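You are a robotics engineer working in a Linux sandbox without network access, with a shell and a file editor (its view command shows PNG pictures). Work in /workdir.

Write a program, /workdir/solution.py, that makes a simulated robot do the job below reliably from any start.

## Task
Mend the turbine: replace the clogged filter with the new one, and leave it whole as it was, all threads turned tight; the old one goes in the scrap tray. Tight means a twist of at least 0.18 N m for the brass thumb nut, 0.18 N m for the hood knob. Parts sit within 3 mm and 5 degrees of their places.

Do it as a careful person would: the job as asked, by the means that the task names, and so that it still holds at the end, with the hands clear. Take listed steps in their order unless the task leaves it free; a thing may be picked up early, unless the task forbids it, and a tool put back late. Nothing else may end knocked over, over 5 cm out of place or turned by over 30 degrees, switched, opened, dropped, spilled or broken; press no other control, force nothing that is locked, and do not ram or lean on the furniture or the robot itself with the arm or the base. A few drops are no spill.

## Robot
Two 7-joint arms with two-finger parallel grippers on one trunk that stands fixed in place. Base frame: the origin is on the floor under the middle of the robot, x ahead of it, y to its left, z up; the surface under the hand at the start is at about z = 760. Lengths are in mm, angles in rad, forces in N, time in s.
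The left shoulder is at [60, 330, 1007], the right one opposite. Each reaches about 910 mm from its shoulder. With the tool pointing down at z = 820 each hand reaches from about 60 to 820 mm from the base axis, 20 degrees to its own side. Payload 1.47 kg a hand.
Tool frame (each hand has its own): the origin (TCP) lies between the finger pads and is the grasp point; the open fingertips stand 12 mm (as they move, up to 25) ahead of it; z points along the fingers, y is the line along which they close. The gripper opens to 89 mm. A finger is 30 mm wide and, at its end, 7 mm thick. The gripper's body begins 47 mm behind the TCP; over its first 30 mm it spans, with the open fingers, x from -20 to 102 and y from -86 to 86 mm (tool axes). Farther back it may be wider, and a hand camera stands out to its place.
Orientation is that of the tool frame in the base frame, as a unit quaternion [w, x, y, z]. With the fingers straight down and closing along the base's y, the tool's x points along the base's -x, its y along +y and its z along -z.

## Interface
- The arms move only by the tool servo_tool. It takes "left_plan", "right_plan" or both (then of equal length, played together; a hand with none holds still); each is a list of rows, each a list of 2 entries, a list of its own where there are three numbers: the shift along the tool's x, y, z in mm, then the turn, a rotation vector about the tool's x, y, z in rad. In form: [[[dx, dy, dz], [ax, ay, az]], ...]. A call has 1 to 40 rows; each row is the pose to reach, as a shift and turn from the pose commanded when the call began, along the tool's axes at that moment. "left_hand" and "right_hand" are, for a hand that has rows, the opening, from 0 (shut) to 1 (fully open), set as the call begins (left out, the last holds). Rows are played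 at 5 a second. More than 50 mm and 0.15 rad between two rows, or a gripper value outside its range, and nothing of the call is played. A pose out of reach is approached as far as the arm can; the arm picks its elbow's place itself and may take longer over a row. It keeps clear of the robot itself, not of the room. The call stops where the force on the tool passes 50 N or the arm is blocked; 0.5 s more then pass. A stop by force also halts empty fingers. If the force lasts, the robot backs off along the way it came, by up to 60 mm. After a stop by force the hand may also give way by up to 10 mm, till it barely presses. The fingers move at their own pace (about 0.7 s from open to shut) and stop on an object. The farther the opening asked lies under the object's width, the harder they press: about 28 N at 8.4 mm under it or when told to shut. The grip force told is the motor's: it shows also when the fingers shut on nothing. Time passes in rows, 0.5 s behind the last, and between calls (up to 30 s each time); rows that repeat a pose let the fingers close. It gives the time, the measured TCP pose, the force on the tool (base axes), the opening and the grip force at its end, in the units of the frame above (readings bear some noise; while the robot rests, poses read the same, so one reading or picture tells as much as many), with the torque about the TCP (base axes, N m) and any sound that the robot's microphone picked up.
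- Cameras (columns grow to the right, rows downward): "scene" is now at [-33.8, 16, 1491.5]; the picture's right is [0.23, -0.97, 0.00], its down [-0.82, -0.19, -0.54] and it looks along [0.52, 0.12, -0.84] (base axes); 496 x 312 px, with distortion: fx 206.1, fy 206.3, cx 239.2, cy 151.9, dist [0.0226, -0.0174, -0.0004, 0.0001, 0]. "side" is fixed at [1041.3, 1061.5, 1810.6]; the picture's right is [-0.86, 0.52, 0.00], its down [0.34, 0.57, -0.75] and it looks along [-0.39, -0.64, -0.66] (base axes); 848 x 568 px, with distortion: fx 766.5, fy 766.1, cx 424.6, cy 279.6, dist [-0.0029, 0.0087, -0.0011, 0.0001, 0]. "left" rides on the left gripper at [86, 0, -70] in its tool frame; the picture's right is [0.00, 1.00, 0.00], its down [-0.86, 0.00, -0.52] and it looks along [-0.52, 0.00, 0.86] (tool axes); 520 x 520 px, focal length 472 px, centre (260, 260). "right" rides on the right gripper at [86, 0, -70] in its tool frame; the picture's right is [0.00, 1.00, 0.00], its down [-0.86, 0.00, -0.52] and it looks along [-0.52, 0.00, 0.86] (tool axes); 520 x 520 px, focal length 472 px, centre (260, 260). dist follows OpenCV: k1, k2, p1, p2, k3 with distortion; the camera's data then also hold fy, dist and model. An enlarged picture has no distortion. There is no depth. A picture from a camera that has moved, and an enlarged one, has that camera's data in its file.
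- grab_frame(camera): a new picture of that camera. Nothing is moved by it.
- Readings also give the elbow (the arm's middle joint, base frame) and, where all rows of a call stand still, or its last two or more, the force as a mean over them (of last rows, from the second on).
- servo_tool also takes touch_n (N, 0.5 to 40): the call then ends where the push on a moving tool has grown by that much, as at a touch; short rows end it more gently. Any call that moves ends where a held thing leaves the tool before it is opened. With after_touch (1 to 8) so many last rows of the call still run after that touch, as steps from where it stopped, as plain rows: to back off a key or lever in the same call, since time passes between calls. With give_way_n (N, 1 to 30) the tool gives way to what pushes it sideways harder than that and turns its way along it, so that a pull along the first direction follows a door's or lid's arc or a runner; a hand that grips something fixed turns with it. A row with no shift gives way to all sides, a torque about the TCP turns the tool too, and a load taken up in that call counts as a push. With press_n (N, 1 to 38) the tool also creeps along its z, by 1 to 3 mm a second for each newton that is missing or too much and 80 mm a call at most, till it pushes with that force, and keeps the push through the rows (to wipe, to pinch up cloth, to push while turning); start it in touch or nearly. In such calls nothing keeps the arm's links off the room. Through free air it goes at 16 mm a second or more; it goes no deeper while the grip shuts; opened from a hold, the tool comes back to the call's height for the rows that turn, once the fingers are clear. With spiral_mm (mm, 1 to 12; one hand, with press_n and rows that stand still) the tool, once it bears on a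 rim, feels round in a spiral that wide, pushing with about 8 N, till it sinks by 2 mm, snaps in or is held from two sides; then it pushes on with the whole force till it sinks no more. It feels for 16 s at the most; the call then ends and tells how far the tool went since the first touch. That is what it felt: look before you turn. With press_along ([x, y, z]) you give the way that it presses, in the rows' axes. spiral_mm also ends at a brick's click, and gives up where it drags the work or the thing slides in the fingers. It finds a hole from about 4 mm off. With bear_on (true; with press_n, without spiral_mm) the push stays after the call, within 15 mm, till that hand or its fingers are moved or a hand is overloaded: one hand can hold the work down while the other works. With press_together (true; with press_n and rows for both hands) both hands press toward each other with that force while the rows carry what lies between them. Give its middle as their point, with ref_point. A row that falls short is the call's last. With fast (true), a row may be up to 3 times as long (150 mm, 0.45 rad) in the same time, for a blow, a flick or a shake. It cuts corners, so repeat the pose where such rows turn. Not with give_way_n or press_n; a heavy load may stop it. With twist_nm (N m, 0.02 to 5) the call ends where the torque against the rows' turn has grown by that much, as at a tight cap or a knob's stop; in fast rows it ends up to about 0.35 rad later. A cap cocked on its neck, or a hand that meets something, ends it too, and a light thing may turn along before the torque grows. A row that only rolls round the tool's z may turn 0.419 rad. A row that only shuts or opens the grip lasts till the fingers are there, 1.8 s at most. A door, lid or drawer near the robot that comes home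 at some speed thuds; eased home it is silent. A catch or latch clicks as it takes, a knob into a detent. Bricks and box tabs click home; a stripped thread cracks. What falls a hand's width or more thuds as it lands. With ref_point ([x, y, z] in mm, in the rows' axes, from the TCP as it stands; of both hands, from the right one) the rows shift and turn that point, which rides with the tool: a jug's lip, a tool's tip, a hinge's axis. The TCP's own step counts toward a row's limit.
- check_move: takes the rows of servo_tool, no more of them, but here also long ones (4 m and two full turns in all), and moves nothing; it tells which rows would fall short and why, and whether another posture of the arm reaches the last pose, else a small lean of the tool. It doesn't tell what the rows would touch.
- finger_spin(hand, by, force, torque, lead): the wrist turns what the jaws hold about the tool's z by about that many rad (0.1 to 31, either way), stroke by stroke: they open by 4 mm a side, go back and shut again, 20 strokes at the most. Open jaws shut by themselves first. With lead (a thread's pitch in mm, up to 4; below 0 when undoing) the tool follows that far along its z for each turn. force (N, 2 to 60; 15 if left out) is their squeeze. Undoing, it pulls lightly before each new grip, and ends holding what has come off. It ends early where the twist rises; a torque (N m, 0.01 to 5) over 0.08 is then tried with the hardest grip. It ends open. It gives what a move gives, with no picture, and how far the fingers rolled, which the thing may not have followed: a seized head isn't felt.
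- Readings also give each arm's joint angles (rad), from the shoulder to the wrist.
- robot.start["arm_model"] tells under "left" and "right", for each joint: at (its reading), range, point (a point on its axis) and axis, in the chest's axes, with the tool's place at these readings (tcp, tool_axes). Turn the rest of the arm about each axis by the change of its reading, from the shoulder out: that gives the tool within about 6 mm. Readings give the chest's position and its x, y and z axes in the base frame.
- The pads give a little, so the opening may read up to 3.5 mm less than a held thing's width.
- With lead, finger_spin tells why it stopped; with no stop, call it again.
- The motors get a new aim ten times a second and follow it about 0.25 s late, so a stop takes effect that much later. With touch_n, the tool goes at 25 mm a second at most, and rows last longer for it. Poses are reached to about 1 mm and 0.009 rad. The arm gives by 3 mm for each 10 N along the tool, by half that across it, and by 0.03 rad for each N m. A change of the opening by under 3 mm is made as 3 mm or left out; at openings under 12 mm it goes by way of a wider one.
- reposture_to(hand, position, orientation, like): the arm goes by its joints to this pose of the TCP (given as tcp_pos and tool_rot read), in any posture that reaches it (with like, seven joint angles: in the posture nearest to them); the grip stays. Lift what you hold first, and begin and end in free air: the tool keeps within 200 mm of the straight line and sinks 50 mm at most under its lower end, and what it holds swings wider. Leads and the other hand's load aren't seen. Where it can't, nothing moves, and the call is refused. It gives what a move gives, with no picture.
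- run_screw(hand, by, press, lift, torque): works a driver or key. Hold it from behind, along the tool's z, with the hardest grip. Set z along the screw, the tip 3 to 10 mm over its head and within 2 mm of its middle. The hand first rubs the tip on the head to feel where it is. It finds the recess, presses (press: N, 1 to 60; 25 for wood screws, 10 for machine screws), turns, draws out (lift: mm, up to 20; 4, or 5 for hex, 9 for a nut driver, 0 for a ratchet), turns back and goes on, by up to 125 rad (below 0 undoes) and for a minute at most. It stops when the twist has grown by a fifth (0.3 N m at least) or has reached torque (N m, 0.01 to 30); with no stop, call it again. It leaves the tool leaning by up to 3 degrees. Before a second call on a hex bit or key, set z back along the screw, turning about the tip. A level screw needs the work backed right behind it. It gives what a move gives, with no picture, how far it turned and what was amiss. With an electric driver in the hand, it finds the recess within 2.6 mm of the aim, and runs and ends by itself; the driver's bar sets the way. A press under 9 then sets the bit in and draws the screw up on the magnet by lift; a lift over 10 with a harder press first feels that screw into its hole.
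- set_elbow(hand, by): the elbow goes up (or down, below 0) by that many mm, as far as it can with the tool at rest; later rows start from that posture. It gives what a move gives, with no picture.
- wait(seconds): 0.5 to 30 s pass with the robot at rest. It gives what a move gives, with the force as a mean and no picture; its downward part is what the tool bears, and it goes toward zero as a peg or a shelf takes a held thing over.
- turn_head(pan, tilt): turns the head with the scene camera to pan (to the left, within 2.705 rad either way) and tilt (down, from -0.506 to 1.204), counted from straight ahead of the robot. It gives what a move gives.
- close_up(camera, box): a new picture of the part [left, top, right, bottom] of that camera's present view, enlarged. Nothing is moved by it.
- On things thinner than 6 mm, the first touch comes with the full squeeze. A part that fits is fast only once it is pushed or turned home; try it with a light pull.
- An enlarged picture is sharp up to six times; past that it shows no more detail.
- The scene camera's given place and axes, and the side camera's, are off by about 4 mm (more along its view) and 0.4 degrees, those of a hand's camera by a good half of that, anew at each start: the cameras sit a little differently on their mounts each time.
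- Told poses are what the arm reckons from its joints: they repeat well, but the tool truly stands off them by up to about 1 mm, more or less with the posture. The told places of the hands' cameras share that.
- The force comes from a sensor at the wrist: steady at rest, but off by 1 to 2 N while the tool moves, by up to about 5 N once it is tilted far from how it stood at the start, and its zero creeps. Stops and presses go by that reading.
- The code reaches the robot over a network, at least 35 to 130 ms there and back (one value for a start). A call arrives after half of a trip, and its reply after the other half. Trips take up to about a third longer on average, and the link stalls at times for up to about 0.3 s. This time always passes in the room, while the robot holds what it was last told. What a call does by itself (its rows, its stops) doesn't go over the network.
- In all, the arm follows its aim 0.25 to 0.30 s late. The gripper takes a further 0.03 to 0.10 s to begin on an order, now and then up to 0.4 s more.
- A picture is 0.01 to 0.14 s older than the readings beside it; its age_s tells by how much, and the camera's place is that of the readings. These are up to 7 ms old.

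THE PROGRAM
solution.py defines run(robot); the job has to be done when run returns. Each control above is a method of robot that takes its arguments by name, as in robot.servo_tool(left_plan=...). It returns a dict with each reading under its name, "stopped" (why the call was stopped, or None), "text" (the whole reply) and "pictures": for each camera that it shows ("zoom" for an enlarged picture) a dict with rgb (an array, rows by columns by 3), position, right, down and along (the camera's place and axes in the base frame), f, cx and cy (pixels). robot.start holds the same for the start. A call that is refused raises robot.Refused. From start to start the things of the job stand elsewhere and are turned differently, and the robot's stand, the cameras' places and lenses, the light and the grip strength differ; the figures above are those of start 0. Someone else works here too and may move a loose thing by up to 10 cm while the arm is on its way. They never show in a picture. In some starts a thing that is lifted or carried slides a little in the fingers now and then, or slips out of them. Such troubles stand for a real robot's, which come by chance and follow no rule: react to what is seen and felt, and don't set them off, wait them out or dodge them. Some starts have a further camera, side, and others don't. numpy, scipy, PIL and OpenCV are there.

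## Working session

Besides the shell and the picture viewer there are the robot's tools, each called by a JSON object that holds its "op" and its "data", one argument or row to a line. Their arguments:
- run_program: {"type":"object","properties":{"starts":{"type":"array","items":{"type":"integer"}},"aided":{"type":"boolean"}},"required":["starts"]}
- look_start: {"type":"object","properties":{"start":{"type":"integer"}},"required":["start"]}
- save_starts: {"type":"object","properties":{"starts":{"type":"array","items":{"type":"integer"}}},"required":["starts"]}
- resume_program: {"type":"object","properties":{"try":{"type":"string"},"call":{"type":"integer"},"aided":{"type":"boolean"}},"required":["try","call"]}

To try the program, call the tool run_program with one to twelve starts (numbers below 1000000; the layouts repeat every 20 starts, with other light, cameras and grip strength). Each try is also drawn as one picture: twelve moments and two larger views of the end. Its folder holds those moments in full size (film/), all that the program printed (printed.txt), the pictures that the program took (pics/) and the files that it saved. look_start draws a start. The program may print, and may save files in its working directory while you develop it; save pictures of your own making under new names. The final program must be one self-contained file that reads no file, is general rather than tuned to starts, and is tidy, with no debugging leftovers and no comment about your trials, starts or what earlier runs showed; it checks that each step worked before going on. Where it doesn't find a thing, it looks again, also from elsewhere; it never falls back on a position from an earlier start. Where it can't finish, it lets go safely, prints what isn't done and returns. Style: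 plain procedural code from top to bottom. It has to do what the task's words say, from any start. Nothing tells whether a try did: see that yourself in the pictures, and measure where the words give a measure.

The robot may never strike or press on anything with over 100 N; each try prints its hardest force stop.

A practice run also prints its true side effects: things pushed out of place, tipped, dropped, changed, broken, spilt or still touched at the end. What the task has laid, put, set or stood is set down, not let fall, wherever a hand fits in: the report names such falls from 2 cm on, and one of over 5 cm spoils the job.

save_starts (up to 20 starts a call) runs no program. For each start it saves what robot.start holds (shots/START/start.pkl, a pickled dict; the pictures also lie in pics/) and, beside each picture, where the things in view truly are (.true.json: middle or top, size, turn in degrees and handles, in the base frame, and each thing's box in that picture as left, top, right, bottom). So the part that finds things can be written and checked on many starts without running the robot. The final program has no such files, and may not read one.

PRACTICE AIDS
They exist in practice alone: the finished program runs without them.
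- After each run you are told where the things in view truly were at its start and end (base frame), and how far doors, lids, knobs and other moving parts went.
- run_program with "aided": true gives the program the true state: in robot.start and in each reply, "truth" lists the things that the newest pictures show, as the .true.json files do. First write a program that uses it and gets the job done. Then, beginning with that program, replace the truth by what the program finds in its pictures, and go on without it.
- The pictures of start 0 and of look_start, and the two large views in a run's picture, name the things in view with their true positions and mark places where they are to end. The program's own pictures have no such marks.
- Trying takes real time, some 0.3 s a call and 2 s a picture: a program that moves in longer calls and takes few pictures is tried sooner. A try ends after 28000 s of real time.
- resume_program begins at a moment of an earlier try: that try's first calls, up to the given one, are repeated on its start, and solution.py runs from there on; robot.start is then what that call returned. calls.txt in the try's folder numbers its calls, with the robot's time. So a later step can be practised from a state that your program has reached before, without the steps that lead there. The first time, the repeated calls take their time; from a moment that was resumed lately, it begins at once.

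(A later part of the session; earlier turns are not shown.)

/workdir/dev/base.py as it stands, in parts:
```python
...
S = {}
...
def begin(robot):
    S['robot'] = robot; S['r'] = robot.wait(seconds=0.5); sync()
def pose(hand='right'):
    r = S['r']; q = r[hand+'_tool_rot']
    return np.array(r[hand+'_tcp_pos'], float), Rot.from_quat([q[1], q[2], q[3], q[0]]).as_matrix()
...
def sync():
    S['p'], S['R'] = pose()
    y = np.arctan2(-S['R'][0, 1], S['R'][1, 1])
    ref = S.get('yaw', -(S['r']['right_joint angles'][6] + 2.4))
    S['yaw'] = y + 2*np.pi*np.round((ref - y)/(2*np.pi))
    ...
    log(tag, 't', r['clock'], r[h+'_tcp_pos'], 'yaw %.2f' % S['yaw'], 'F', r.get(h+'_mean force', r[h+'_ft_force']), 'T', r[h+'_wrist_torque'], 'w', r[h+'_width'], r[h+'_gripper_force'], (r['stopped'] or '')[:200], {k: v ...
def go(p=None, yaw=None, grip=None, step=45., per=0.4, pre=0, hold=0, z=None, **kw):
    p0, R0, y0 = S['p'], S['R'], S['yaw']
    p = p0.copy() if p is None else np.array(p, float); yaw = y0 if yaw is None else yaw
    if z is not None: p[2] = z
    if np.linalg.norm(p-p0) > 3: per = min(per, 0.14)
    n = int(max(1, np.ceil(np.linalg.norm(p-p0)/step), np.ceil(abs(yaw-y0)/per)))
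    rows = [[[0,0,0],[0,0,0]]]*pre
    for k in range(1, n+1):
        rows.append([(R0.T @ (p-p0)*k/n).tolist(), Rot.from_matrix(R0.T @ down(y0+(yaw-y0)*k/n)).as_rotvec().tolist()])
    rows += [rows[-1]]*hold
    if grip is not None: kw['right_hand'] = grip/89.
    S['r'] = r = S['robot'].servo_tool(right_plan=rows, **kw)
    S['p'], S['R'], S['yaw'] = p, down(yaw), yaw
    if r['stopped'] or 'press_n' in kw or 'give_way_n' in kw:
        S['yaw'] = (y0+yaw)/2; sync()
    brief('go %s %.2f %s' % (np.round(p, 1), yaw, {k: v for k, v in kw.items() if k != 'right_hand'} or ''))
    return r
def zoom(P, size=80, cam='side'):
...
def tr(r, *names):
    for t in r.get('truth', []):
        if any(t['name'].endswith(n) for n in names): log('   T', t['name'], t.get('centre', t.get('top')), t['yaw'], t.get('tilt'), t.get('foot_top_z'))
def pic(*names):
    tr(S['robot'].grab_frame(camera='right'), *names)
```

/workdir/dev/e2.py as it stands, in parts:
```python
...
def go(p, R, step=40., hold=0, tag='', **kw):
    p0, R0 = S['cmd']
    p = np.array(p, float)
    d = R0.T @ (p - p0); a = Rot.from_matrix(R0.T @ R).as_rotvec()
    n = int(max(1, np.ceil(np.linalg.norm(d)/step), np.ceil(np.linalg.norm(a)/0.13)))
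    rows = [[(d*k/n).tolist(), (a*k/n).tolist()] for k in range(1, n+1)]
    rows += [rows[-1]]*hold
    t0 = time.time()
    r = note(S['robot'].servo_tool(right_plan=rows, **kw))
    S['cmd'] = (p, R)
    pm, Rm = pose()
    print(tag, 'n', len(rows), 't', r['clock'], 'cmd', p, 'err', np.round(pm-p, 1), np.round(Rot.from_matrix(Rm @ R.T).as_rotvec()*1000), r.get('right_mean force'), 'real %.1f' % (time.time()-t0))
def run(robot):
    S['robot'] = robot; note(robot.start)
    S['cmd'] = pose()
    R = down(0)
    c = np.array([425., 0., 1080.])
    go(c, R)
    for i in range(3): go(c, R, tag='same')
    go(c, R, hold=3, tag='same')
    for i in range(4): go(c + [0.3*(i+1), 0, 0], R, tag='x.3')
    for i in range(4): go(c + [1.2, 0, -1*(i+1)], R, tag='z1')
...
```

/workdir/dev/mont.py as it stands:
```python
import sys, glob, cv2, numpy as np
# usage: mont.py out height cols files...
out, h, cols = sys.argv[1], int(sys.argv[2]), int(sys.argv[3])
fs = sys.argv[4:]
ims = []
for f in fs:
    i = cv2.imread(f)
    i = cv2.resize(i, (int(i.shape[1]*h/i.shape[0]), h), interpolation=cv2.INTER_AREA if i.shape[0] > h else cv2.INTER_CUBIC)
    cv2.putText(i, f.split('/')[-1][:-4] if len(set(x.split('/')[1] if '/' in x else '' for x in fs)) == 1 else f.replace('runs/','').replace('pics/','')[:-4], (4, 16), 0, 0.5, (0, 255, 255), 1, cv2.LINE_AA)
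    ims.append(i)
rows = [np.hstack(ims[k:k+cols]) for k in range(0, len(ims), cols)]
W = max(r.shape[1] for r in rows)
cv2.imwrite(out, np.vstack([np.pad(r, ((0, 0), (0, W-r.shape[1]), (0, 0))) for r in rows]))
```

View /workdir/v1.png

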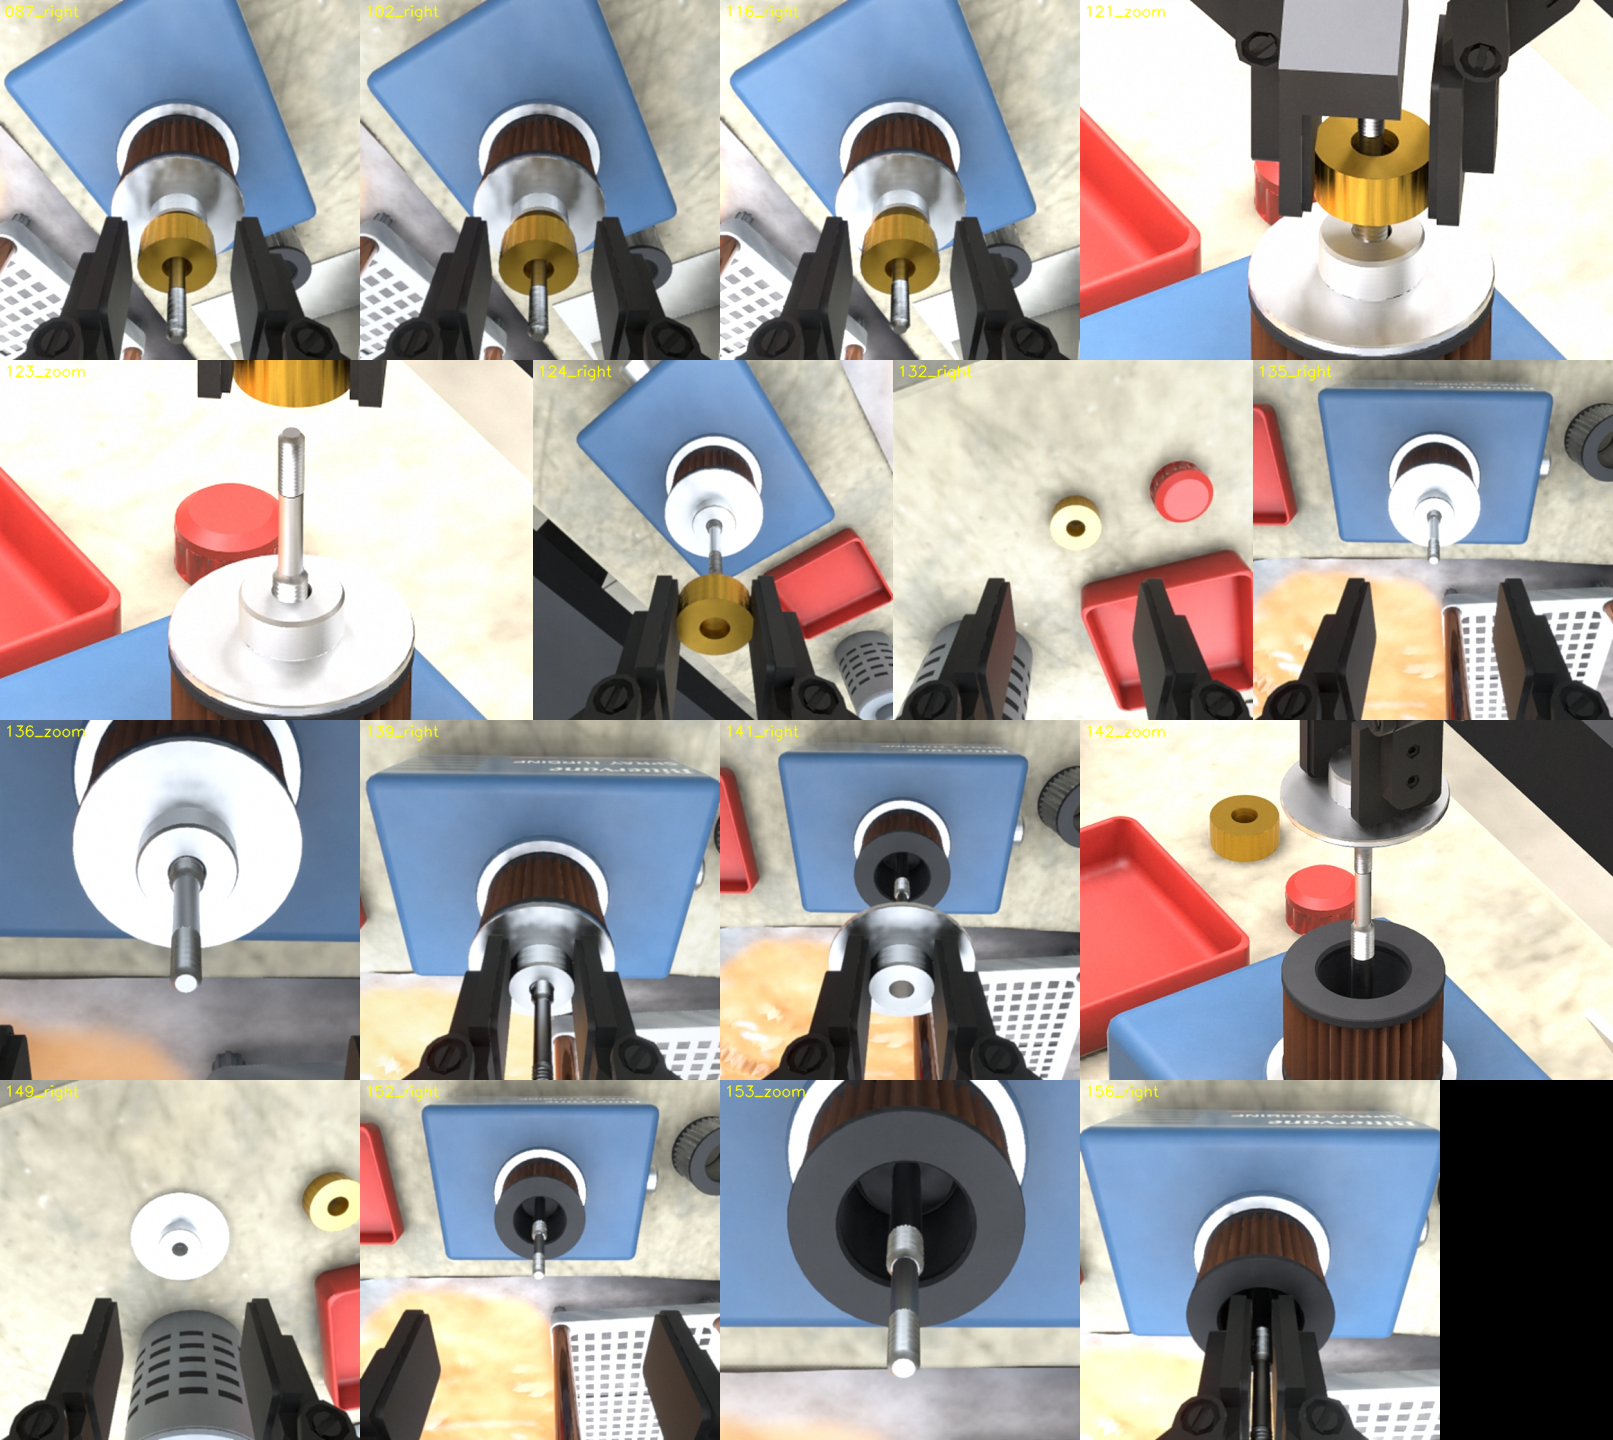

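```bash
cd /workdir; tail -8 runs/009_start0/calls.txt; python3 - <<'EOF'
s=open('dev/base.py').read()
s=s.replace("""    if r['stopped'] or 'press_n' in kw or 'give_way_n' in kw:
        S['yaw'] = (y0+yaw)/2; sync()
""","""    pm, Rm = pose()
    if r['stopped'] and "row's line" in r['stopped'] and abs(yaw-y0) < 1e-6:
        u = (p-p0)/np.linalg.norm(p-p0); S['p'] = p0 + u*((pm-p0) @ u)
    elif r['stopped'] or 'give_way_n' in kw or 'spiral_mm' in kw:
        S['yaw'] = (y0+yaw)/2; sync()
    elif 'press_n' in kw:
        S['p'][2] = pm[2]
    elif free:
        S['p'] = p + 0.5*(pm-p)
        S['R'] = Rot.from_rotvec(0.3*Rot.from_matrix(Rm @ S['R'].T).as_rotvec()).as_matrix() @ S['R']
""").replace("z=None, **kw):\n    p0, R0, y0 = S['p'], S['R'], S['yaw']\n    p = p0.copy() if p is None else np.array(p, float);", "z=None, free=False, **kw):\n    p0, R0, y0 = S['p'], S['R'], S['yaw']\n    p = S.get('aim', p0).copy() if p is None else np.array(p, float);\n    if p is not None and z is None and 'aim' in S and np.allclose(p, S['aim']): p[2] = p0[2]\n    S['aim'] = p\n   ").replace("    if np.linalg.norm(p-p0) > 3: per = min(per, 0.14)\n","    if np.linalg.norm(p-p0) > 3: per = min(per, 0.14)\n    free = free or np.linalg.norm(p-p0) > 50\n")
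open('dev/base.py','w').write(s)
EOF
sed -n 24,36p dev/base.py
cat > dev/e1.py <<'EOF'
def run(robot):
    begin(robot)
    k = np.array([425.8, 68.9, 0])
    go(k + [0, 0, 990], 0, grip=75); go(z=910)
    go(z=880, step=2, touch_n=3); zoom(k + [0,0,910], 120)
    z = max(pose()[0][2] + 2, 890)
    go(z=z); go(grip=0); pic('clogged filter'); assert not go(z=1010, step=10, touch_n=8)['stopped']; pic('clogged filter')
    go([440, -120, 1010]); tr(zoom(k + [0,0,885], 130), 'turbine'); tr(zoom(k + [0,0,885], 130, 'scene'), 'turbine')
    go(z=z-60); go(z=z-85, step=2, touch_n=2); go(grip=72); go(z=1000); pic('clogged filter')
    go(k + [0, 0, 1000], 0, grip=75); pic(); zoom(k + [0,0,860], 100, 'right')
    f = np.array([409.7, 216., 0])
    go(k + [0, 0, 1080]); go(yaw=-4.71); go(f + [0, 0, 1080]); go(z=900); pic('new filter'); zoom(f + [0,0,850], 300)
    go(z=z-79, step=10, touch_n=5); zoom(f + [0,0,850], 300); go(grip=0); pic('new filter'); go(z=1080); go(k + [0, 0, 1080]); go(yaw=0); go(z=1010); pic('new filter')
    go(z=z+15, step=10, touch_n=3); go(z=z-5, step=1.5, touch_n=4); pic('new filter'); go(grip=72); go(z=1000); pic('new filter')
    f = np.array([341., -240.5, 0])
    go(f + [0, 0, 1000], -0.3, grip=45); go(z=860); go(z=789.5); go(grip=0); go(z=1000); go(k + [0, 0, 1000], 0); pic('plate')
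    go(z=976); go(z=905, step=2.5, touch_n=3); pic('plate'); go(grip=45); go(z=1000); pic('plate')
    f = np.array([340., -157.5, 0])
    go(f + [0, 0, 1000], -0.3, grip=45); go(z=860); go(z=786); go(grip=0); go(z=1000); go(k + [0, 0, 1000], 0); pic('nut')
    go(yaw=-2.2)
    go(z=974); go(z=920, step=2.5, touch_n=3); pic('nut'); zoom(k + [0,0,910], 80)
EOF
cat dev/base.py dev/e1.py > solution.py
```

```text
130 393.4 s servo_tool
131 395.6 s servo_tool
132 395.6 s grab_frame
133 395.7 s close_up
134 396.7 s servo_tool
135 398.1 s servo_tool
136 398.2 s grab_frame
137 399.3 s servo_tool
    p = S.get('aim', p0).copy() if p is None else np.array(p, float);
    if p is not None and z is None and 'aim' in S and np.allclose(p, S['aim']): p[2] = p0[2]
    S['aim'] = p
    yaw = y0 if yaw is None else yaw
    if z is not None: p[2] = z
    if np.linalg.norm(p-p0) > 3: per = min(per, 0.14)
    free = free or np.linalg.norm(p-p0) > 50
    n = int(max(1, np.ceil(np.linalg.norm(p-p0)/step), np.ceil(abs(yaw-y0)/per)))
    rows = [[[0,0,0],[0,0,0]]]*pre
    for k in range(1, n+1):
        rows.append([(R0.T @ (p-p0)*k/n).tolist(), Rot.from_matrix(R0.T @ down(y0+(yaw-y0)*k/n)).as_rotvec().tolist()])
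    rows += [rows[-1]]*hold
    if grip is not None: kw['right_hand'] = grip/89.
```

{"op": "resume_program", "data": {
  "try": "runs/009_start0",
  "call": 131,
  "aided": true
}}

```text
start 0: the program ran to its end; ended at 486 s after 69 calls; force stops 0; side effects: st body is still touched; picture: runs/010_start0/film.png
truly, at the start (base frame, mm): new filter middle [409.0, 217.0, 782.0], turned 162.0 degrees; filter hood middle [425.0, 70.0, 884.0], turned -90.0 degrees; hood knob middle [425.0, 70.0, 942.0], turned -90.0 degrees; scrap tray top [440.0, -120.0, 764.0], turned -90.0 degrees; rack pole middle [584.0, 268.0, 874.0], turned -152.0 degrees; spray turbine leaflet middle [419.0, 480.0, 893.0], turned -90.0 degrees; rack pole middle [598.0, 92.0, 874.0], turned 161.0 degrees; spray turbine middle [425.0, 77.0, 851.0], turned -90.0 degrees; scrap tray middle [440.0, -120.0, 772.0], turned -90.0 degrees
truly, at the end (base frame, mm): new filter middle [425.0, 70.0, 861.0], turned 73.0 degrees; filter plate middle [425.0, 70.0, 891.0], turned -90.0 degrees; filter hood middle [431.0, -259.0, 809.0], turned -90.0 degrees; brass thumb nut middle [281.0, -116.0, 766.0], turned 91.0 degrees; hood knob middle [338.0, -99.0, 768.0], turned -91.0 degrees; clogged filter middle [441.0, -120.0, 786.0], turned -90.0 degrees; scrap tray top [440.0, -120.0, 764.0], turned -90.0 degrees; spray turbine middle [425.0, 77.0, 851.0], turned -90.0 degrees; rack pole middle [598.0, 92.0, 874.0], turned 161.0 degrees; rack pole middle [584.0, 268.0, 874.0], turned -152.0 degrees; scrap tray middle [440.0, -120.0, 772.0], turned -90.0 degrees; spray turbine leaflet middle [419.0, 481.0, 893.0], turned -90.0 degrees
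```

```bash
cd /workdir; d=$(ls -d runs/* | tail -1); cut -c1-150 $d/log.txt | grep "touch\|T [a-z]\|w [256].\.. 2" ; python3 dev/mont.py v1.png 340 5 $(ls $d/pics/*.png | grep -v "000_\|_side\|_scene" | tail -20)
```

```text
go [425.8  68.9 880. ] 0.00 {'touch_n': 3} t 401.0 [425.8, 68.8, 895.5] yaw 0.00 F [0.1, -0.8, 0.3] T [0.11, 0.01, 0.0] w 74.8 0.1 stopped in row 10 (
go [425.8  68.9 897.5] 0.00  t 403.5 [425.4, 68.9, 897.9] yaw 0.00 F [-0.18, -0.34, 0.0] T [0.07, -0.03, 0.01] w 55.9 28.3  
   T clogged filter [425.0, 70.0, 861.0] -90.0 0 [839.0, 884.0]
go [ 425.8   68.9 1010. ] 0.00 {'touch_n': 8} t 408.7 [424.9, 68.9, 1010.0] yaw 0.00 F [0.0, -0.4, -0.4] T [0.06, 0.0, 0.0] w 55.9 27.7  
   T clogged filter [425.0, 70.0, 974.0] -90.0 0 [951.0, 996.0]
go [ 440. -120. 1010.] 0.00  t 410.4 [439.4, -120.1, 1010.3] yaw 0.00 F [-0.3, -0.2, 0.0] T [0.04, -0.03, 0.01] w 55.9 28.2  
   T spray turbine [425.0, 77.0, 851.0] -90.0 0 [760.0, 942.0]
   T spray turbine [425.0, 77.0, 851.0] -90.0 0 [760.0, 942.0]
go [ 440.  -120.   837.5] 0.00  t 412.1 [440.1, -120.6, 838.4] yaw 0.00 F [-0.1, -0.1, 0.0] T [0.03, -0.02, 0.0] w 55.9 28.2  
go [ 440.  -120.   812.5] 0.00 {'touch_n': 2} t 414.5 [440.5, -120.7, 823.3] yaw 0.00 F [-0.1, -0.5, 0.4] T [0.08, -0.04, -0.01] w 55.9 27.7 stopped i
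   T clogged filter [441.0, -120.0, 786.0] -90.0 0 [764.0, 809.0]
   T new filter [409.0, 217.0, 782.0] 162.0 0 [760.0, 805.0]
go [409.7 216.  818.5] -4.71 {'touch_n': 5} t 433.9 [410.0, 213.5, 817.7] yaw -4.71 F [-0.3, -0.6, 0.0] T [0.09, -0.05, 0.0] w 74.8 0.0  
go [409.7 216.  818.1] -4.71  t 435.4 [409.6, 214.6, 818.2] yaw -4.71 F [-0.2, -0.1, 0.1] T [0.05, -0.04, 0.0] w 55.6 27.9  
   T new filter [408.0, 217.0, 783.0] 163.0 0 [760.0, 805.0]
go [ 409.7  216.  1080. ] -4.71  t 437.4 [408.8, 214.1, 1069.2] yaw -4.71 F [-0.1, -0.3, -0.4] T [0.05, -0.03, 0.01] w 55.6 28.0  
go [ 425.8   68.9 1080. ] -4.71  t 439.1 [425.1, 67.4, 1074.2] yaw -4.71 F [-0.1, -0.3, -0.2] T [0.05, -0.01, 0.0] w 55.6 28.0  
go [ 425.8   68.9 1077.1] 0.00  t 442.1 [425.5, 69.2, 1075.3] yaw 0.00 F [-0.7, -0.1, 0.0] T [0.0, -0.09, 0.0] w 55.6 27.8  
go [ 425.8   68.9 1010. ] 0.00  t 443.3 [425.1, 68.6, 1007.0] yaw 0.00 F [-0.2, -0.4, -1.0] T [0.07, -0.04, -0.01] w 55.6 27.8  
   T new filter [426.0, 69.0, 972.0] 72.0 0 [949.0, 994.0]
go [425.8  68.9 912.5] 0.00 {'touch_n': 3} t 447.8 [425.9, 68.9, 911.6] yaw 0.00 F [-0.3, -0.3, -0.4] T [0.05, -0.06, 0.0] w 55.6 28.3  
go [425.8  68.9 892.5] 0.00 {'touch_n': 4} t 450.9 [424.9, 68.9, 897.3] yaw 0.00 F [-0.8, -0.7, 0.1] T [0.06, -0.04, 0.0] w 55.6 27.7 stopped in row 1
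   T new filter [426.0, 70.0, 862.0] 73.0 1 [839.0, 885.0]
   T new filter [425.0, 70.0, 861.0] 73.0 0 [839.0, 884.0]
go [ 341.  -240.5  789.4] -0.30  t 459.3 [340.8, -239.9, 789.4] yaw -0.30 F [-0.5, -0.7, -0.1] T [0.11, -0.08, 0.0] w 24.0 27.8  
go [ 341.  -240.5 1000. ] -0.30  t 460.9 [340.3, -241.1, 999.1] yaw -0.30 F [0.0, -0.6, -0.4] T [0.08, -0.02, 0.0] w 24.0 28.0  
go [ 425.8   68.9 1000. ] 0.00  t 463.3 [425.9, 69.7, 1000.8] yaw 0.00 F [-0.3, -0.6, -0.4] T [0.09, -0.05, 0.0] w 24.0 28.0  
   T filter plate [425.0, 70.0, 979.0] -90.0 0 [972.0, 986.0]
go [425.8  68.9 976. ] 0.00  t 464.3 [425.4, 68.5, 975.7] yaw 0.00 F [-0.3, -0.5, -0.3] T [0.07, -0.06, 0.0] w 24.0 28.1  
go [425.8  68.9 905. ] 0.00 {'touch_n': 3} t 470.5 [426.1, 68.4, 913.0] yaw 0.00 F [-0.3, -0.3, 0.5] T [0.1, -0.06, 0.0] w 24.0 27.6 stopped in row 28
   T filter plate [425.0, 70.0, 891.0] -90.0 0 [884.0, 898.0]
   T filter plate [425.0, 70.0, 891.0] -90.0 0 [884.0, 898.0]
   T brass thumb nut [281.0, -116.0, 766.0] 91.0 0 [760.0, 773.0]
go [425.8  68.9 920. ] -2.20 {'touch_n': 3} t 486.1 [425.8, 69.1, 966.4] yaw -2.20 F [-0.2, -0.8, 0.5] T [0.11, -0.03, 0.0] w 0.0 20.0 stopped in row 
   T brass thumb nut [281.0, -116.0, 766.0] 91.0 0 [760.0, 773.0]
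```

View /workdir/v1.png

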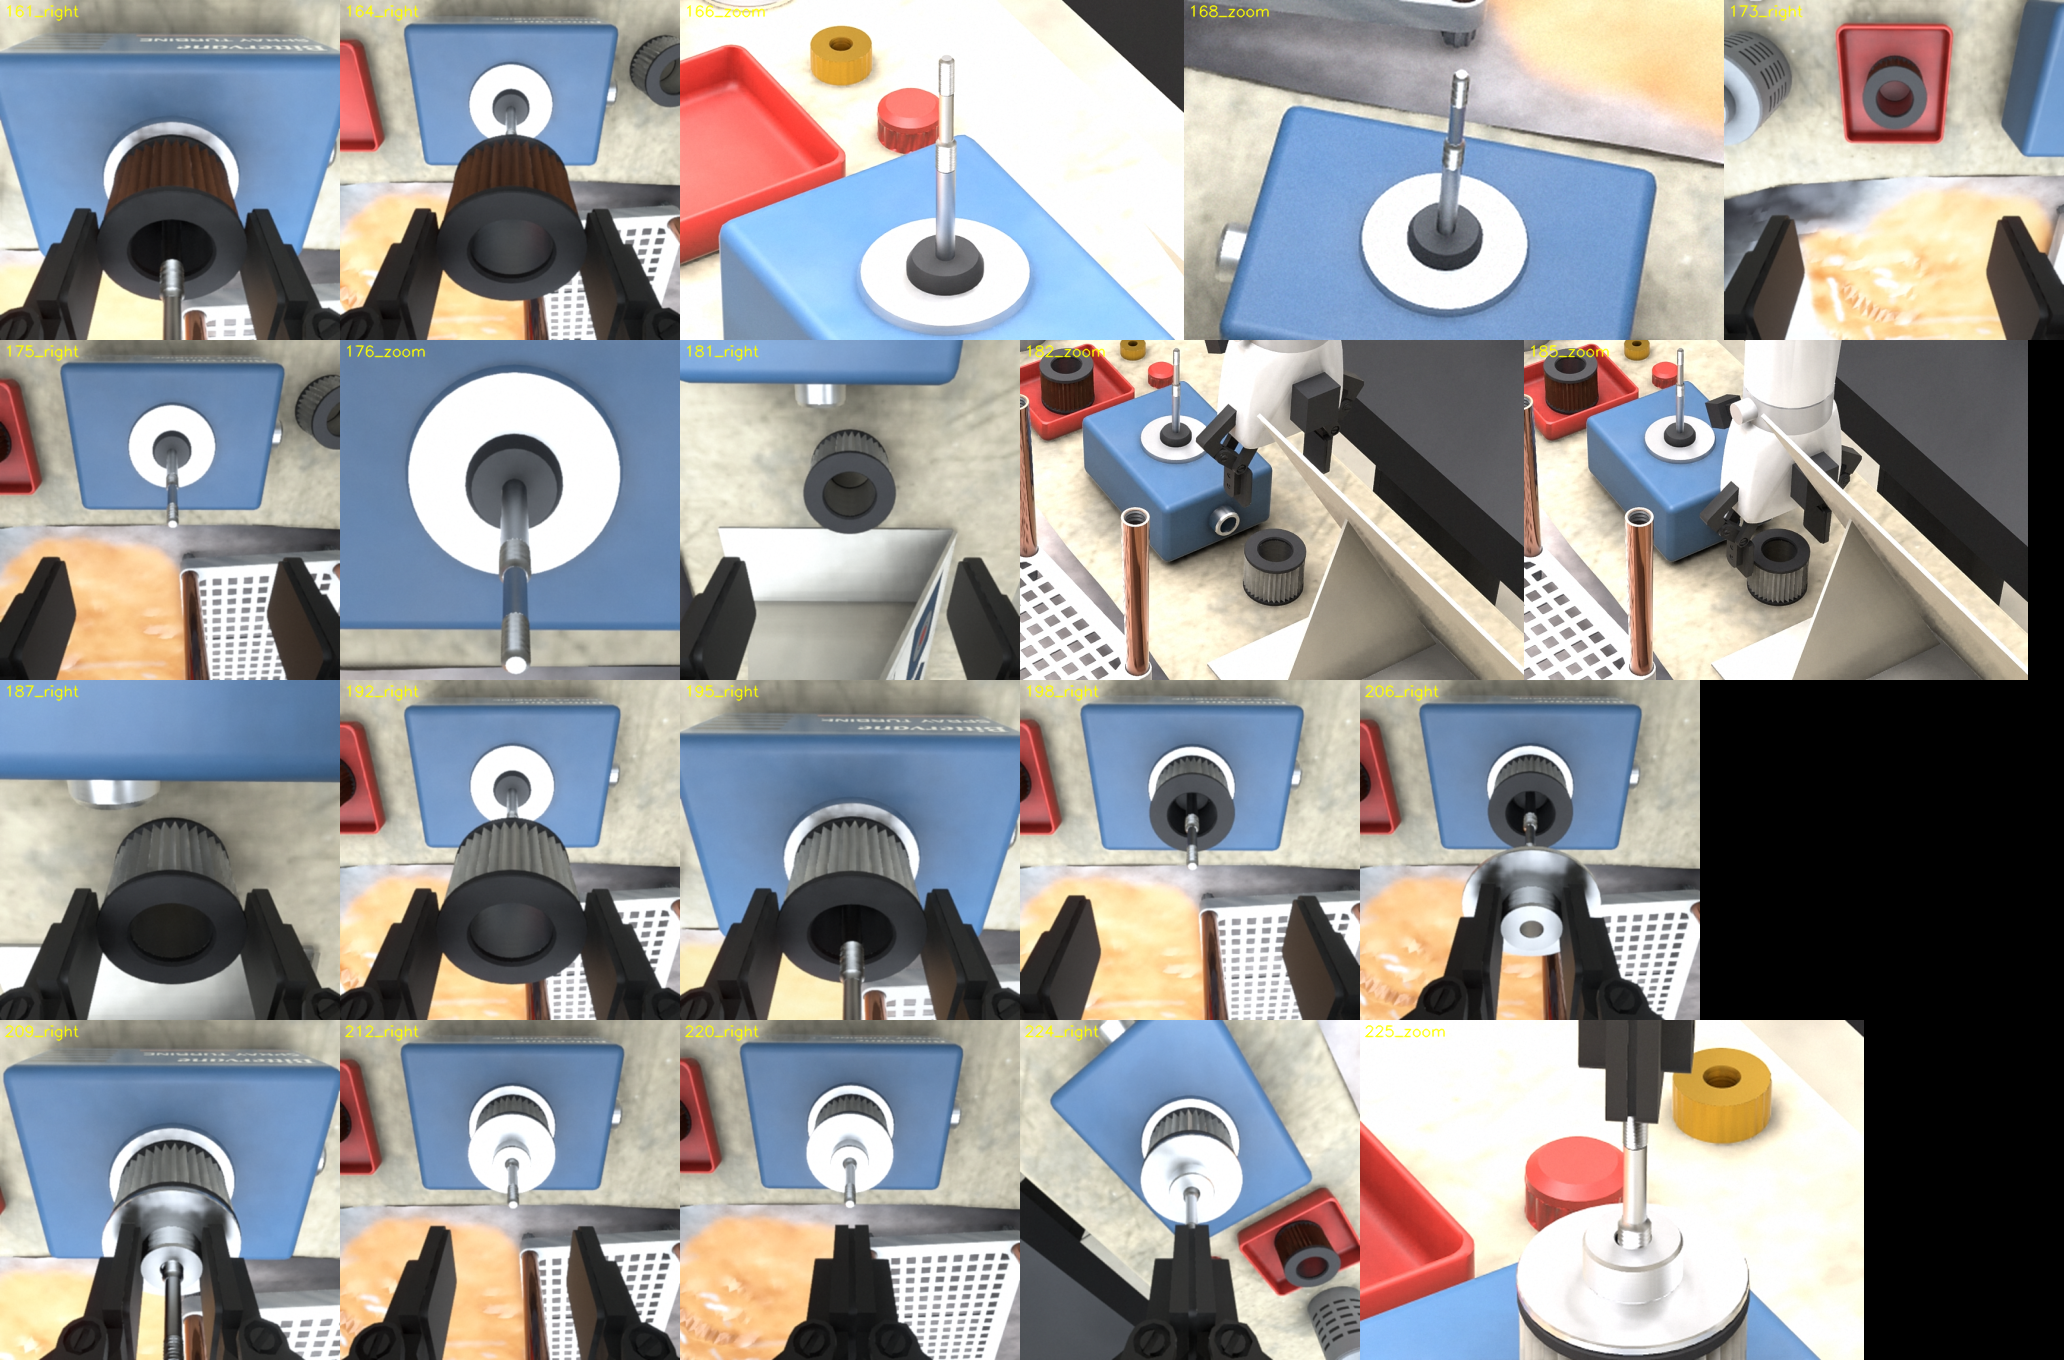

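```bash
cd /workdir; tail -3 runs/010_start0/calls.txt; cat > dev/e1.py <<'EOF'
def screw(z, pitch, name, w):
    for i in range(22):
        z0 = pose()[0][2]
        r = go(z=z0-0.5-pitch/2, yaw=-5.2, per=0.2, twist_nm=0.1)
        if r['stopped']:
            pic(name, 'turbine')
            r = go(yaw=S['yaw']-0.5, per=0.02, twist_nm=0.1); r = go(hold=2)
            pic(name, 'turbine')
            r = go(yaw=S['yaw']-0.5, per=0.02, twist_nm=0.1); r = go(hold=2)
            pic(name, 'turbine')
            go(grip=w); pic(name, 'turbine')
            return
        z = pose()[0][2]
        go(z=z, yaw=-2.2, grip=w, pre=2)
        if i % 3 == 0: pic(name)
        go(grip=0)
def run(robot):
    begin(robot)
    k = np.array([425.8, 68.9, 0])
    go(z=1010); go(yaw=0.)
    f = np.array([281., -116.5, 0])
    go(f + [0, 0, 1010], -0.3, grip=45); go(z=860); pic('nut'); go(z=786); go(grip=0); go(z=1000); go(k + [0, 0, 1000], 0); pic('nut')
    go(yaw=-2.2)
    go(z=974); go(z=920, step=2.5, touch_n=3); pic('nut'); zoom(k + [0,0,910], 80)
    screw(0, 1.25, 'nut', 38)
    go(z=1070); go(yaw=-0.3)
    f = np.array([430.5, -259.5, 0])
    go(f + [0, 0, 1070], -0.3, grip=60); go(z=950); pic('hood'); go(z=871); go(grip=0); go(z=1060); go(k + [0, 0, 1060], 0); pic('hood')
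    go(z=965, step=5, touch_n=3); go(z=935, step=1.5, touch_n=4); pic('hood'); go(grip=60); go(z=1010); pic('hood')
    f = np.array([338.5, -99.5, 0])
    go(f + [0, 0, 1010], -0.3, grip=45); go(z=860); pic('knob'); go(z=787); go(grip=0); go(z=1000); go(k + [0, 0, 1000], 0); pic('knob')
    go(yaw=-2.2)
    go(z=978); go(z=950, step=1.5, touch_n=3); pic('knob'); zoom(k + [0,0,940], 80)
    screw(0, 1.0, 'knob', 40)
    go(z=1010); go(yaw=0)
    go([400, -150, 1010], -0.54, grip=89); zoom([400, -150, 1120], 330)
    go(yaw=-0.54-1.57, grip=75); zoom([400, -150, 1120], 330)
    zoom([419, 300, 890], 330)
    zoom([419, 300, 890], 400, 'scene')
EOF
cat dev/base.py dev/e1.py > solution.py
```

```text
198 486.1 s servo_tool
199 486.2 s grab_frame
200 486.3 s close_up
```

{"op": "resume_program", "data": {
  "try": "runs/010_start0",
  "call": 198,
  "aided": true
}}

```text
start 0: the program ran to its end; ended at 774 s after 162 calls; force stops 0; side effects: none; picture: runs/011_start0/film.png
truly, at the start (base frame, mm): new filter middle [409.0, 217.0, 782.0], turned 162.0 degrees; filter hood middle [425.0, 70.0, 884.0], turned -90.0 degrees; hood knob middle [425.0, 70.0, 942.0], turned -90.0 degrees; scrap tray top [440.0, -120.0, 764.0], turned -90.0 degrees; rack pole middle [584.0, 268.0, 874.0], turned -152.0 degrees; spray turbine leaflet middle [419.0, 480.0, 893.0], turned -90.0 degrees; rack pole middle [598.0, 92.0, 874.0], turned 161.0 degrees; spray turbine middle [425.0, 77.0, 851.0], turned -90.0 degrees; scrap tray middle [440.0, -120.0, 772.0], turned -90.0 degrees
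truly, at the end (base frame, mm): new filter middle [425.0, 70.0, 861.0], turned 73.0 degrees; filter plate middle [425.0, 70.0, 891.0], turned -90.0 degrees; filter hood middle [424.0, 70.0, 884.0], turned -73.0 degrees; brass thumb nut middle [425.0, 70.0, 904.0], turned 11.0 degrees; hood knob middle [425.0, 70.0, 942.0], turned 165.0 degrees; clogged filter middle [441.0, -120.0, 786.0], turned -90.0 degrees; scrap tray top [440.0, -120.0, 764.0], turned -90.0 degrees; scrap tray middle [440.0, -120.0, 772.0], turned -90.0 degrees; spray turbine middle [425.0, 77.0, 851.0], turned -90.0 degrees; rack pole middle [598.0, 92.0, 874.0], turned 161.0 degrees; rack pole middle [654.0, -399.0, 874.0], turned -27.0 degrees; spray turbine leaflet middle [419.0, 481.0, 893.0], turned -90.0 degrees
```

```bash
cd /workdir; d=$(ls -d runs/* | tail -1); grep "touch\|T [a-z]\|twist\|T \[[^]]*, 0.[1-9]" $d/log.txt | sed 's/stopped in row/ST/; s/{.twist_nm.: 0.1}/tw/; s/^go \[[^]]*\]//' | cut -c1-125 ; python3 dev/mont.py v1.png 568 2 $(ls $d/pics/*.png | grep -v "000_\|_side\|_scene" | tail -4)
```

```text
   T brass thumb nut [281.0, -116.0, 766.0] 91.0 0 [760.0, 773.0]
   T brass thumb nut [424.0, 69.0, 982.0] 108.0 0 [975.0, 988.0]
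 -2.20 {'touch_n': 3} t 507.7 [426.0, 69.4, 932.9] yaw -2.20 F [-0.2, -0.2, 0.4] T [0.04, -0.03, 0.0] w 26.8 28.1 ST 18 (righ
   T brass thumb nut [425.0, 70.0, 913.0] -18.0 0 [907.0, 920.0]
 -5.20 tw t 511.9 [426.0, 69.0, 932.2] yaw -5.20 F [0.1, -0.2, 0.4] T [0.06, 0.17, -0.01] w 26.4 27.5  
   T brass thumb nut [425.0, 70.0, 912.0] 170.0 0 [906.0, 919.0]
 -5.20 tw t 519.4 [426.1, 69.5, 931.4] yaw -5.20 F [-0.4, -1.0, 0.0] T [0.14, -0.04, 0.01] w 27.6 28.2  
 -5.20 tw t 526.8 [426.2, 69.5, 930.9] yaw -5.20 F [0.0, -0.5, -0.3] T [0.15, 0.1, -0.02] w 28.1 27.8  
 -5.20 tw t 534.5 [426.2, 69.4, 930.7] yaw -5.20 F [-0.4, -0.3, 0.3] T [0.09, -0.1, -0.01] w 27.6 27.8  
   T brass thumb nut [425.0, 70.0, 911.0] 14.0 0 [904.0, 917.0]
 -5.20 tw t 542.3 [426.0, 69.1, 929.8] yaw -5.20 F [-0.6, -0.5, 2.4] T [0.08, -0.01, 0.03] w 26.8 27.7  
 -5.20 tw t 549.7 [426.0, 69.0, 929.7] yaw -5.20 F [-0.9, -1.6, 2.0] T [0.11, -0.06, -0.02] w 27.1 28.0  
 -5.20 tw t 557.1 [426.1, 69.4, 929.0] yaw -5.20 F [-0.9, -1.0, 2.5] T [0.07, -0.08, 0.0] w 28.1 27.9  
   T brass thumb nut [425.0, 70.0, 909.0] -140.0 0 [902.0, 915.0]
 -5.20 tw t 565.4 [426.0, 69.2, 928.5] yaw -5.20 F [-0.2, -0.4, 0.9] T [0.11, -0.08, 0.01] w 28.1 28.1  
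 -5.20 tw t 572.9 [426.0, 69.2, 928.2] yaw -5.20 F [-0.3, -0.8, 0.0] T [0.1, -0.04, -0.01] w 26.8 28.0  
 -5.20 tw t 580.3 [426.2, 69.6, 927.5] yaw -5.20 F [2.0, 0.4, 1.6] T [0.1, -0.04, 0.0] w 27.1 27.7  
   T brass thumb nut [425.0, 70.0, 907.0] 67.0 0 [901.0, 914.0]
 -5.20 tw t 588.2 [426.1, 69.3, 926.7] yaw -5.20 F [-0.4, -0.7, 0.2] T [0.1, -0.08, -0.03] w 28.1 28.0  
 -5.20 tw t 595.6 [426.3, 69.1, 925.9] yaw -5.20 F [-0.9, -0.9, 2.1] T [0.07, -0.07, -0.03] w 28.1 27.4  
 -5.20 tw t 603.4 [426.1, 69.4, 925.2] yaw -5.20 F [-0.5, -1.0, 2.5] T [0.08, -0.06, 0.02] w 27.1 28.0  
   T brass thumb nut [425.0, 70.0, 905.0] -87.0 0 [899.0, 912.0]
 -5.20 tw t 610.8 [426.0, 68.7, 925.0] yaw -5.20 F [0.2, -3.3, 0.5] T [0.08, -0.06, 0.02] w 26.8 28.1  
 -5.20 tw t 616.8 [425.8, 69.2, 924.8] yaw -3.57 F [-1.9, -1.8, 0.9] T [0.2, -0.09, -0.08] w 26.4 27.9 ST 9 (right hand): the
   T brass thumb nut [425.0, 70.0, 904.0] 11.0 0 [898.0, 911.0]
   T spray turbine [425.0, 77.0, 851.0] -90.0 0 [760.0, 942.0]
 -4.07 tw t 617.8 [425.8, 69.2, 924.8] yaw -3.59 F [0.1, 0.7, 0.1] T [0.0, 0.03, -0.11] w 26.4 27.7 ST 2 (right hand): the to
   T brass thumb nut [425.0, 70.0, 904.0] 11.0 0 [898.0, 911.0]
   T spray turbine [425.0, 77.0, 851.0] -90.0 0 [760.0, 942.0]
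 -4.09 tw t 620.0 [425.8, 69.2, 924.8] yaw -3.59 F [0.2, 0.7, 0.1] T [0.23, -0.09, -0.17] w 26.4 27.8 ST 2 (right hand): the 
   T brass thumb nut [425.0, 70.0, 904.0] 11.0 0 [898.0, 911.0]
   T spray turbine [425.0, 77.0, 851.0] -90.0 0 [760.0, 942.0]
   T brass thumb nut [425.0, 70.0, 904.0] 11.0 0 [898.0, 911.0]
   T spray turbine [425.0, 77.0, 851.0] -90.0 0 [760.0, 942.0]
   T filter hood [431.0, -259.0, 809.0] -90.0 0 [760.0, 859.0]
   T filter hood [425.0, 71.0, 999.0] -73.0 0 [949.0, 1048.0]
 0.00 {'touch_n': 3} t 640.7 [425.9, 68.5, 965.1] yaw 0.00 F [-0.2, -0.6, -0.3] T [0.15, -0.07, 0.0] w 37.9 28.3  
 0.00 {'touch_n': 4} t 644.7 [425.7, 68.7, 945.9] yaw 0.00 F [0.1, -0.3, 0.3] T [0.11, -0.04, -0.01] w 37.9 28.4 ST 17 (right
   T filter hood [424.0, 70.0, 884.0] -73.0 0 [835.0, 934.0]
   T filter hood [424.0, 70.0, 884.0] -73.0 0 [835.0, 934.0]
   T hood knob [338.0, -99.0, 768.0] -91.0 0 [760.0, 777.0]
   T hood knob [427.0, 68.0, 982.0] -74.0 0 [974.0, 991.0]
 -2.20 {'touch_n': 3} t 662.2 [426.6, 69.7, 966.6] yaw -2.20 F [-0.4, -0.8, 0.7] T [0.2, -0.06, -0.01] w 28.8 28.2 ST 9 (righ
   T hood knob [425.0, 70.0, 948.0] 161.0 0 [940.0, 957.0]
 -5.20 tw t 667.2 [425.9, 68.4, 966.4] yaw -5.20 F [-3.2, -4.6, 0.8] T [0.14, -0.18, 0.03] w 28.8 27.5  
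   T hood knob [425.0, 70.0, 948.0] -11.0 0 [939.0, 956.0]
 -5.20 tw t 675.1 [425.9, 69.0, 965.9] yaw -5.20 F [-1.0, -3.2, 0.4] T [0.12, -0.08, 0.03] w 29.2 27.1  
 -5.20 tw t 682.5 [426.1, 68.8, 965.3] yaw -5.20 F [-0.5, -0.9, 0.3] T [0.12, -0.06, -0.01] w 30.0 28.0  
 -5.20 tw t 689.9 [426.2, 69.2, 965.0] yaw -5.20 F [0.3, -0.1, 0.3] T [0.11, 0.01, 0.03] w 30.0 27.7  
   T hood knob [425.0, 70.0, 947.0] -167.0 0 [938.0, 955.0]
 -5.20 tw t 698.3 [425.8, 68.3, 964.7] yaw -5.20 F [-1.8, -4.4, 1.3] T [0.09, 0.12, 0.02] w 29.2 28.6  
 -5.20 tw t 706.3 [425.8, 68.6, 964.1] yaw -5.20 F [-0.4, -3.2, 0.4] T [0.14, 0.19, 0.03] w 28.8 28.7  
 -5.20 tw t 713.7 [426.2, 69.0, 964.3] yaw -5.20 F [-0.3, -1.1, 0.4] T [0.16, -0.08, 0.01] w 29.5 28.5  
   T hood knob [425.0, 70.0, 945.0] 36.0 0 [937.0, 954.0]
 -5.20 tw t 721.2 [426.3, 68.8, 963.9] yaw -5.20 F [0.1, -0.4, 0.3] T [0.13, -0.05, 0.03] w 30.0 28.1  
 -5.20 tw t 729.4 [426.2, 69.1, 964.2] yaw -5.20 F [0.1, -1.2, 0.3] T [0.16, -0.06, -0.02] w 29.5 28.3  
 -5.20 tw t 738.1 [426.0, 68.8, 964.4] yaw -5.20 F [-2.4, -5.3, 1.2] T [0.14, -0.07, 0.0] w 28.8 28.3  
   T hood knob [425.0, 70.0, 944.0] -119.0 0 [935.0, 952.0]
 -5.20 tw t 746.4 [425.9, 69.0, 964.2] yaw -5.20 F [-0.6, -0.9, 0.2] T [0.17, -0.08, -0.02] w 29.2 27.5  
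 -5.20 tw t 754.0 [425.9, 69.0, 964.1] yaw -5.20 F [-0.1, -1.0, 0.4] T [0.16, -0.04, -0.02] w 30.0 27.9  
 -5.20 tw t 760.6 [425.8, 69.6, 963.6] yaw -3.82 F [-1.9, -0.2, 0.6] T [0.12, -0.1, -0.09] w 29.5 28.3 ST 10 (right hand): th
   T hood knob [425.0, 70.0, 942.0] 166.0 0 [934.0, 951.0]
   T spray turbine [425.0, 77.0, 851.0] -90.0 0 [760.0, 942.0]
 -4.32 tw t 761.7 [425.8, 69.6, 963.6] yaw -3.84 F [-1.5, -0.9, 0.5] T [0.19, -0.15, -0.08] w 29.5 28.0 ST 2 (right hand): th
   T hood knob [425.0, 70.0, 942.0] 165.0 0 [934.0, 951.0]
   T spray turbine [425.0, 77.0, 851.0] -90.0 0 [760.0, 942.0]
 -4.34 tw t 764.0 [425.9, 69.5, 963.6] yaw -3.85 F [-0.5, 0.1, 0.0] T [0.1, -0.1, -0.08] w 29.5 28.1 ST 3 (right hand): the t
   T hood knob [425.0, 70.0, 942.0] 165.0 0 [934.0, 951.0]
   T spray turbine [425.0, 77.0, 851.0] -90.0 0 [760.0, 942.0]
   T hood knob [425.0, 70.0, 942.0] 165.0 0 [934.0, 951.0]
   T spray turbine [425.0, 77.0, 851.0] -90.0 0 [760.0, 942.0]
```

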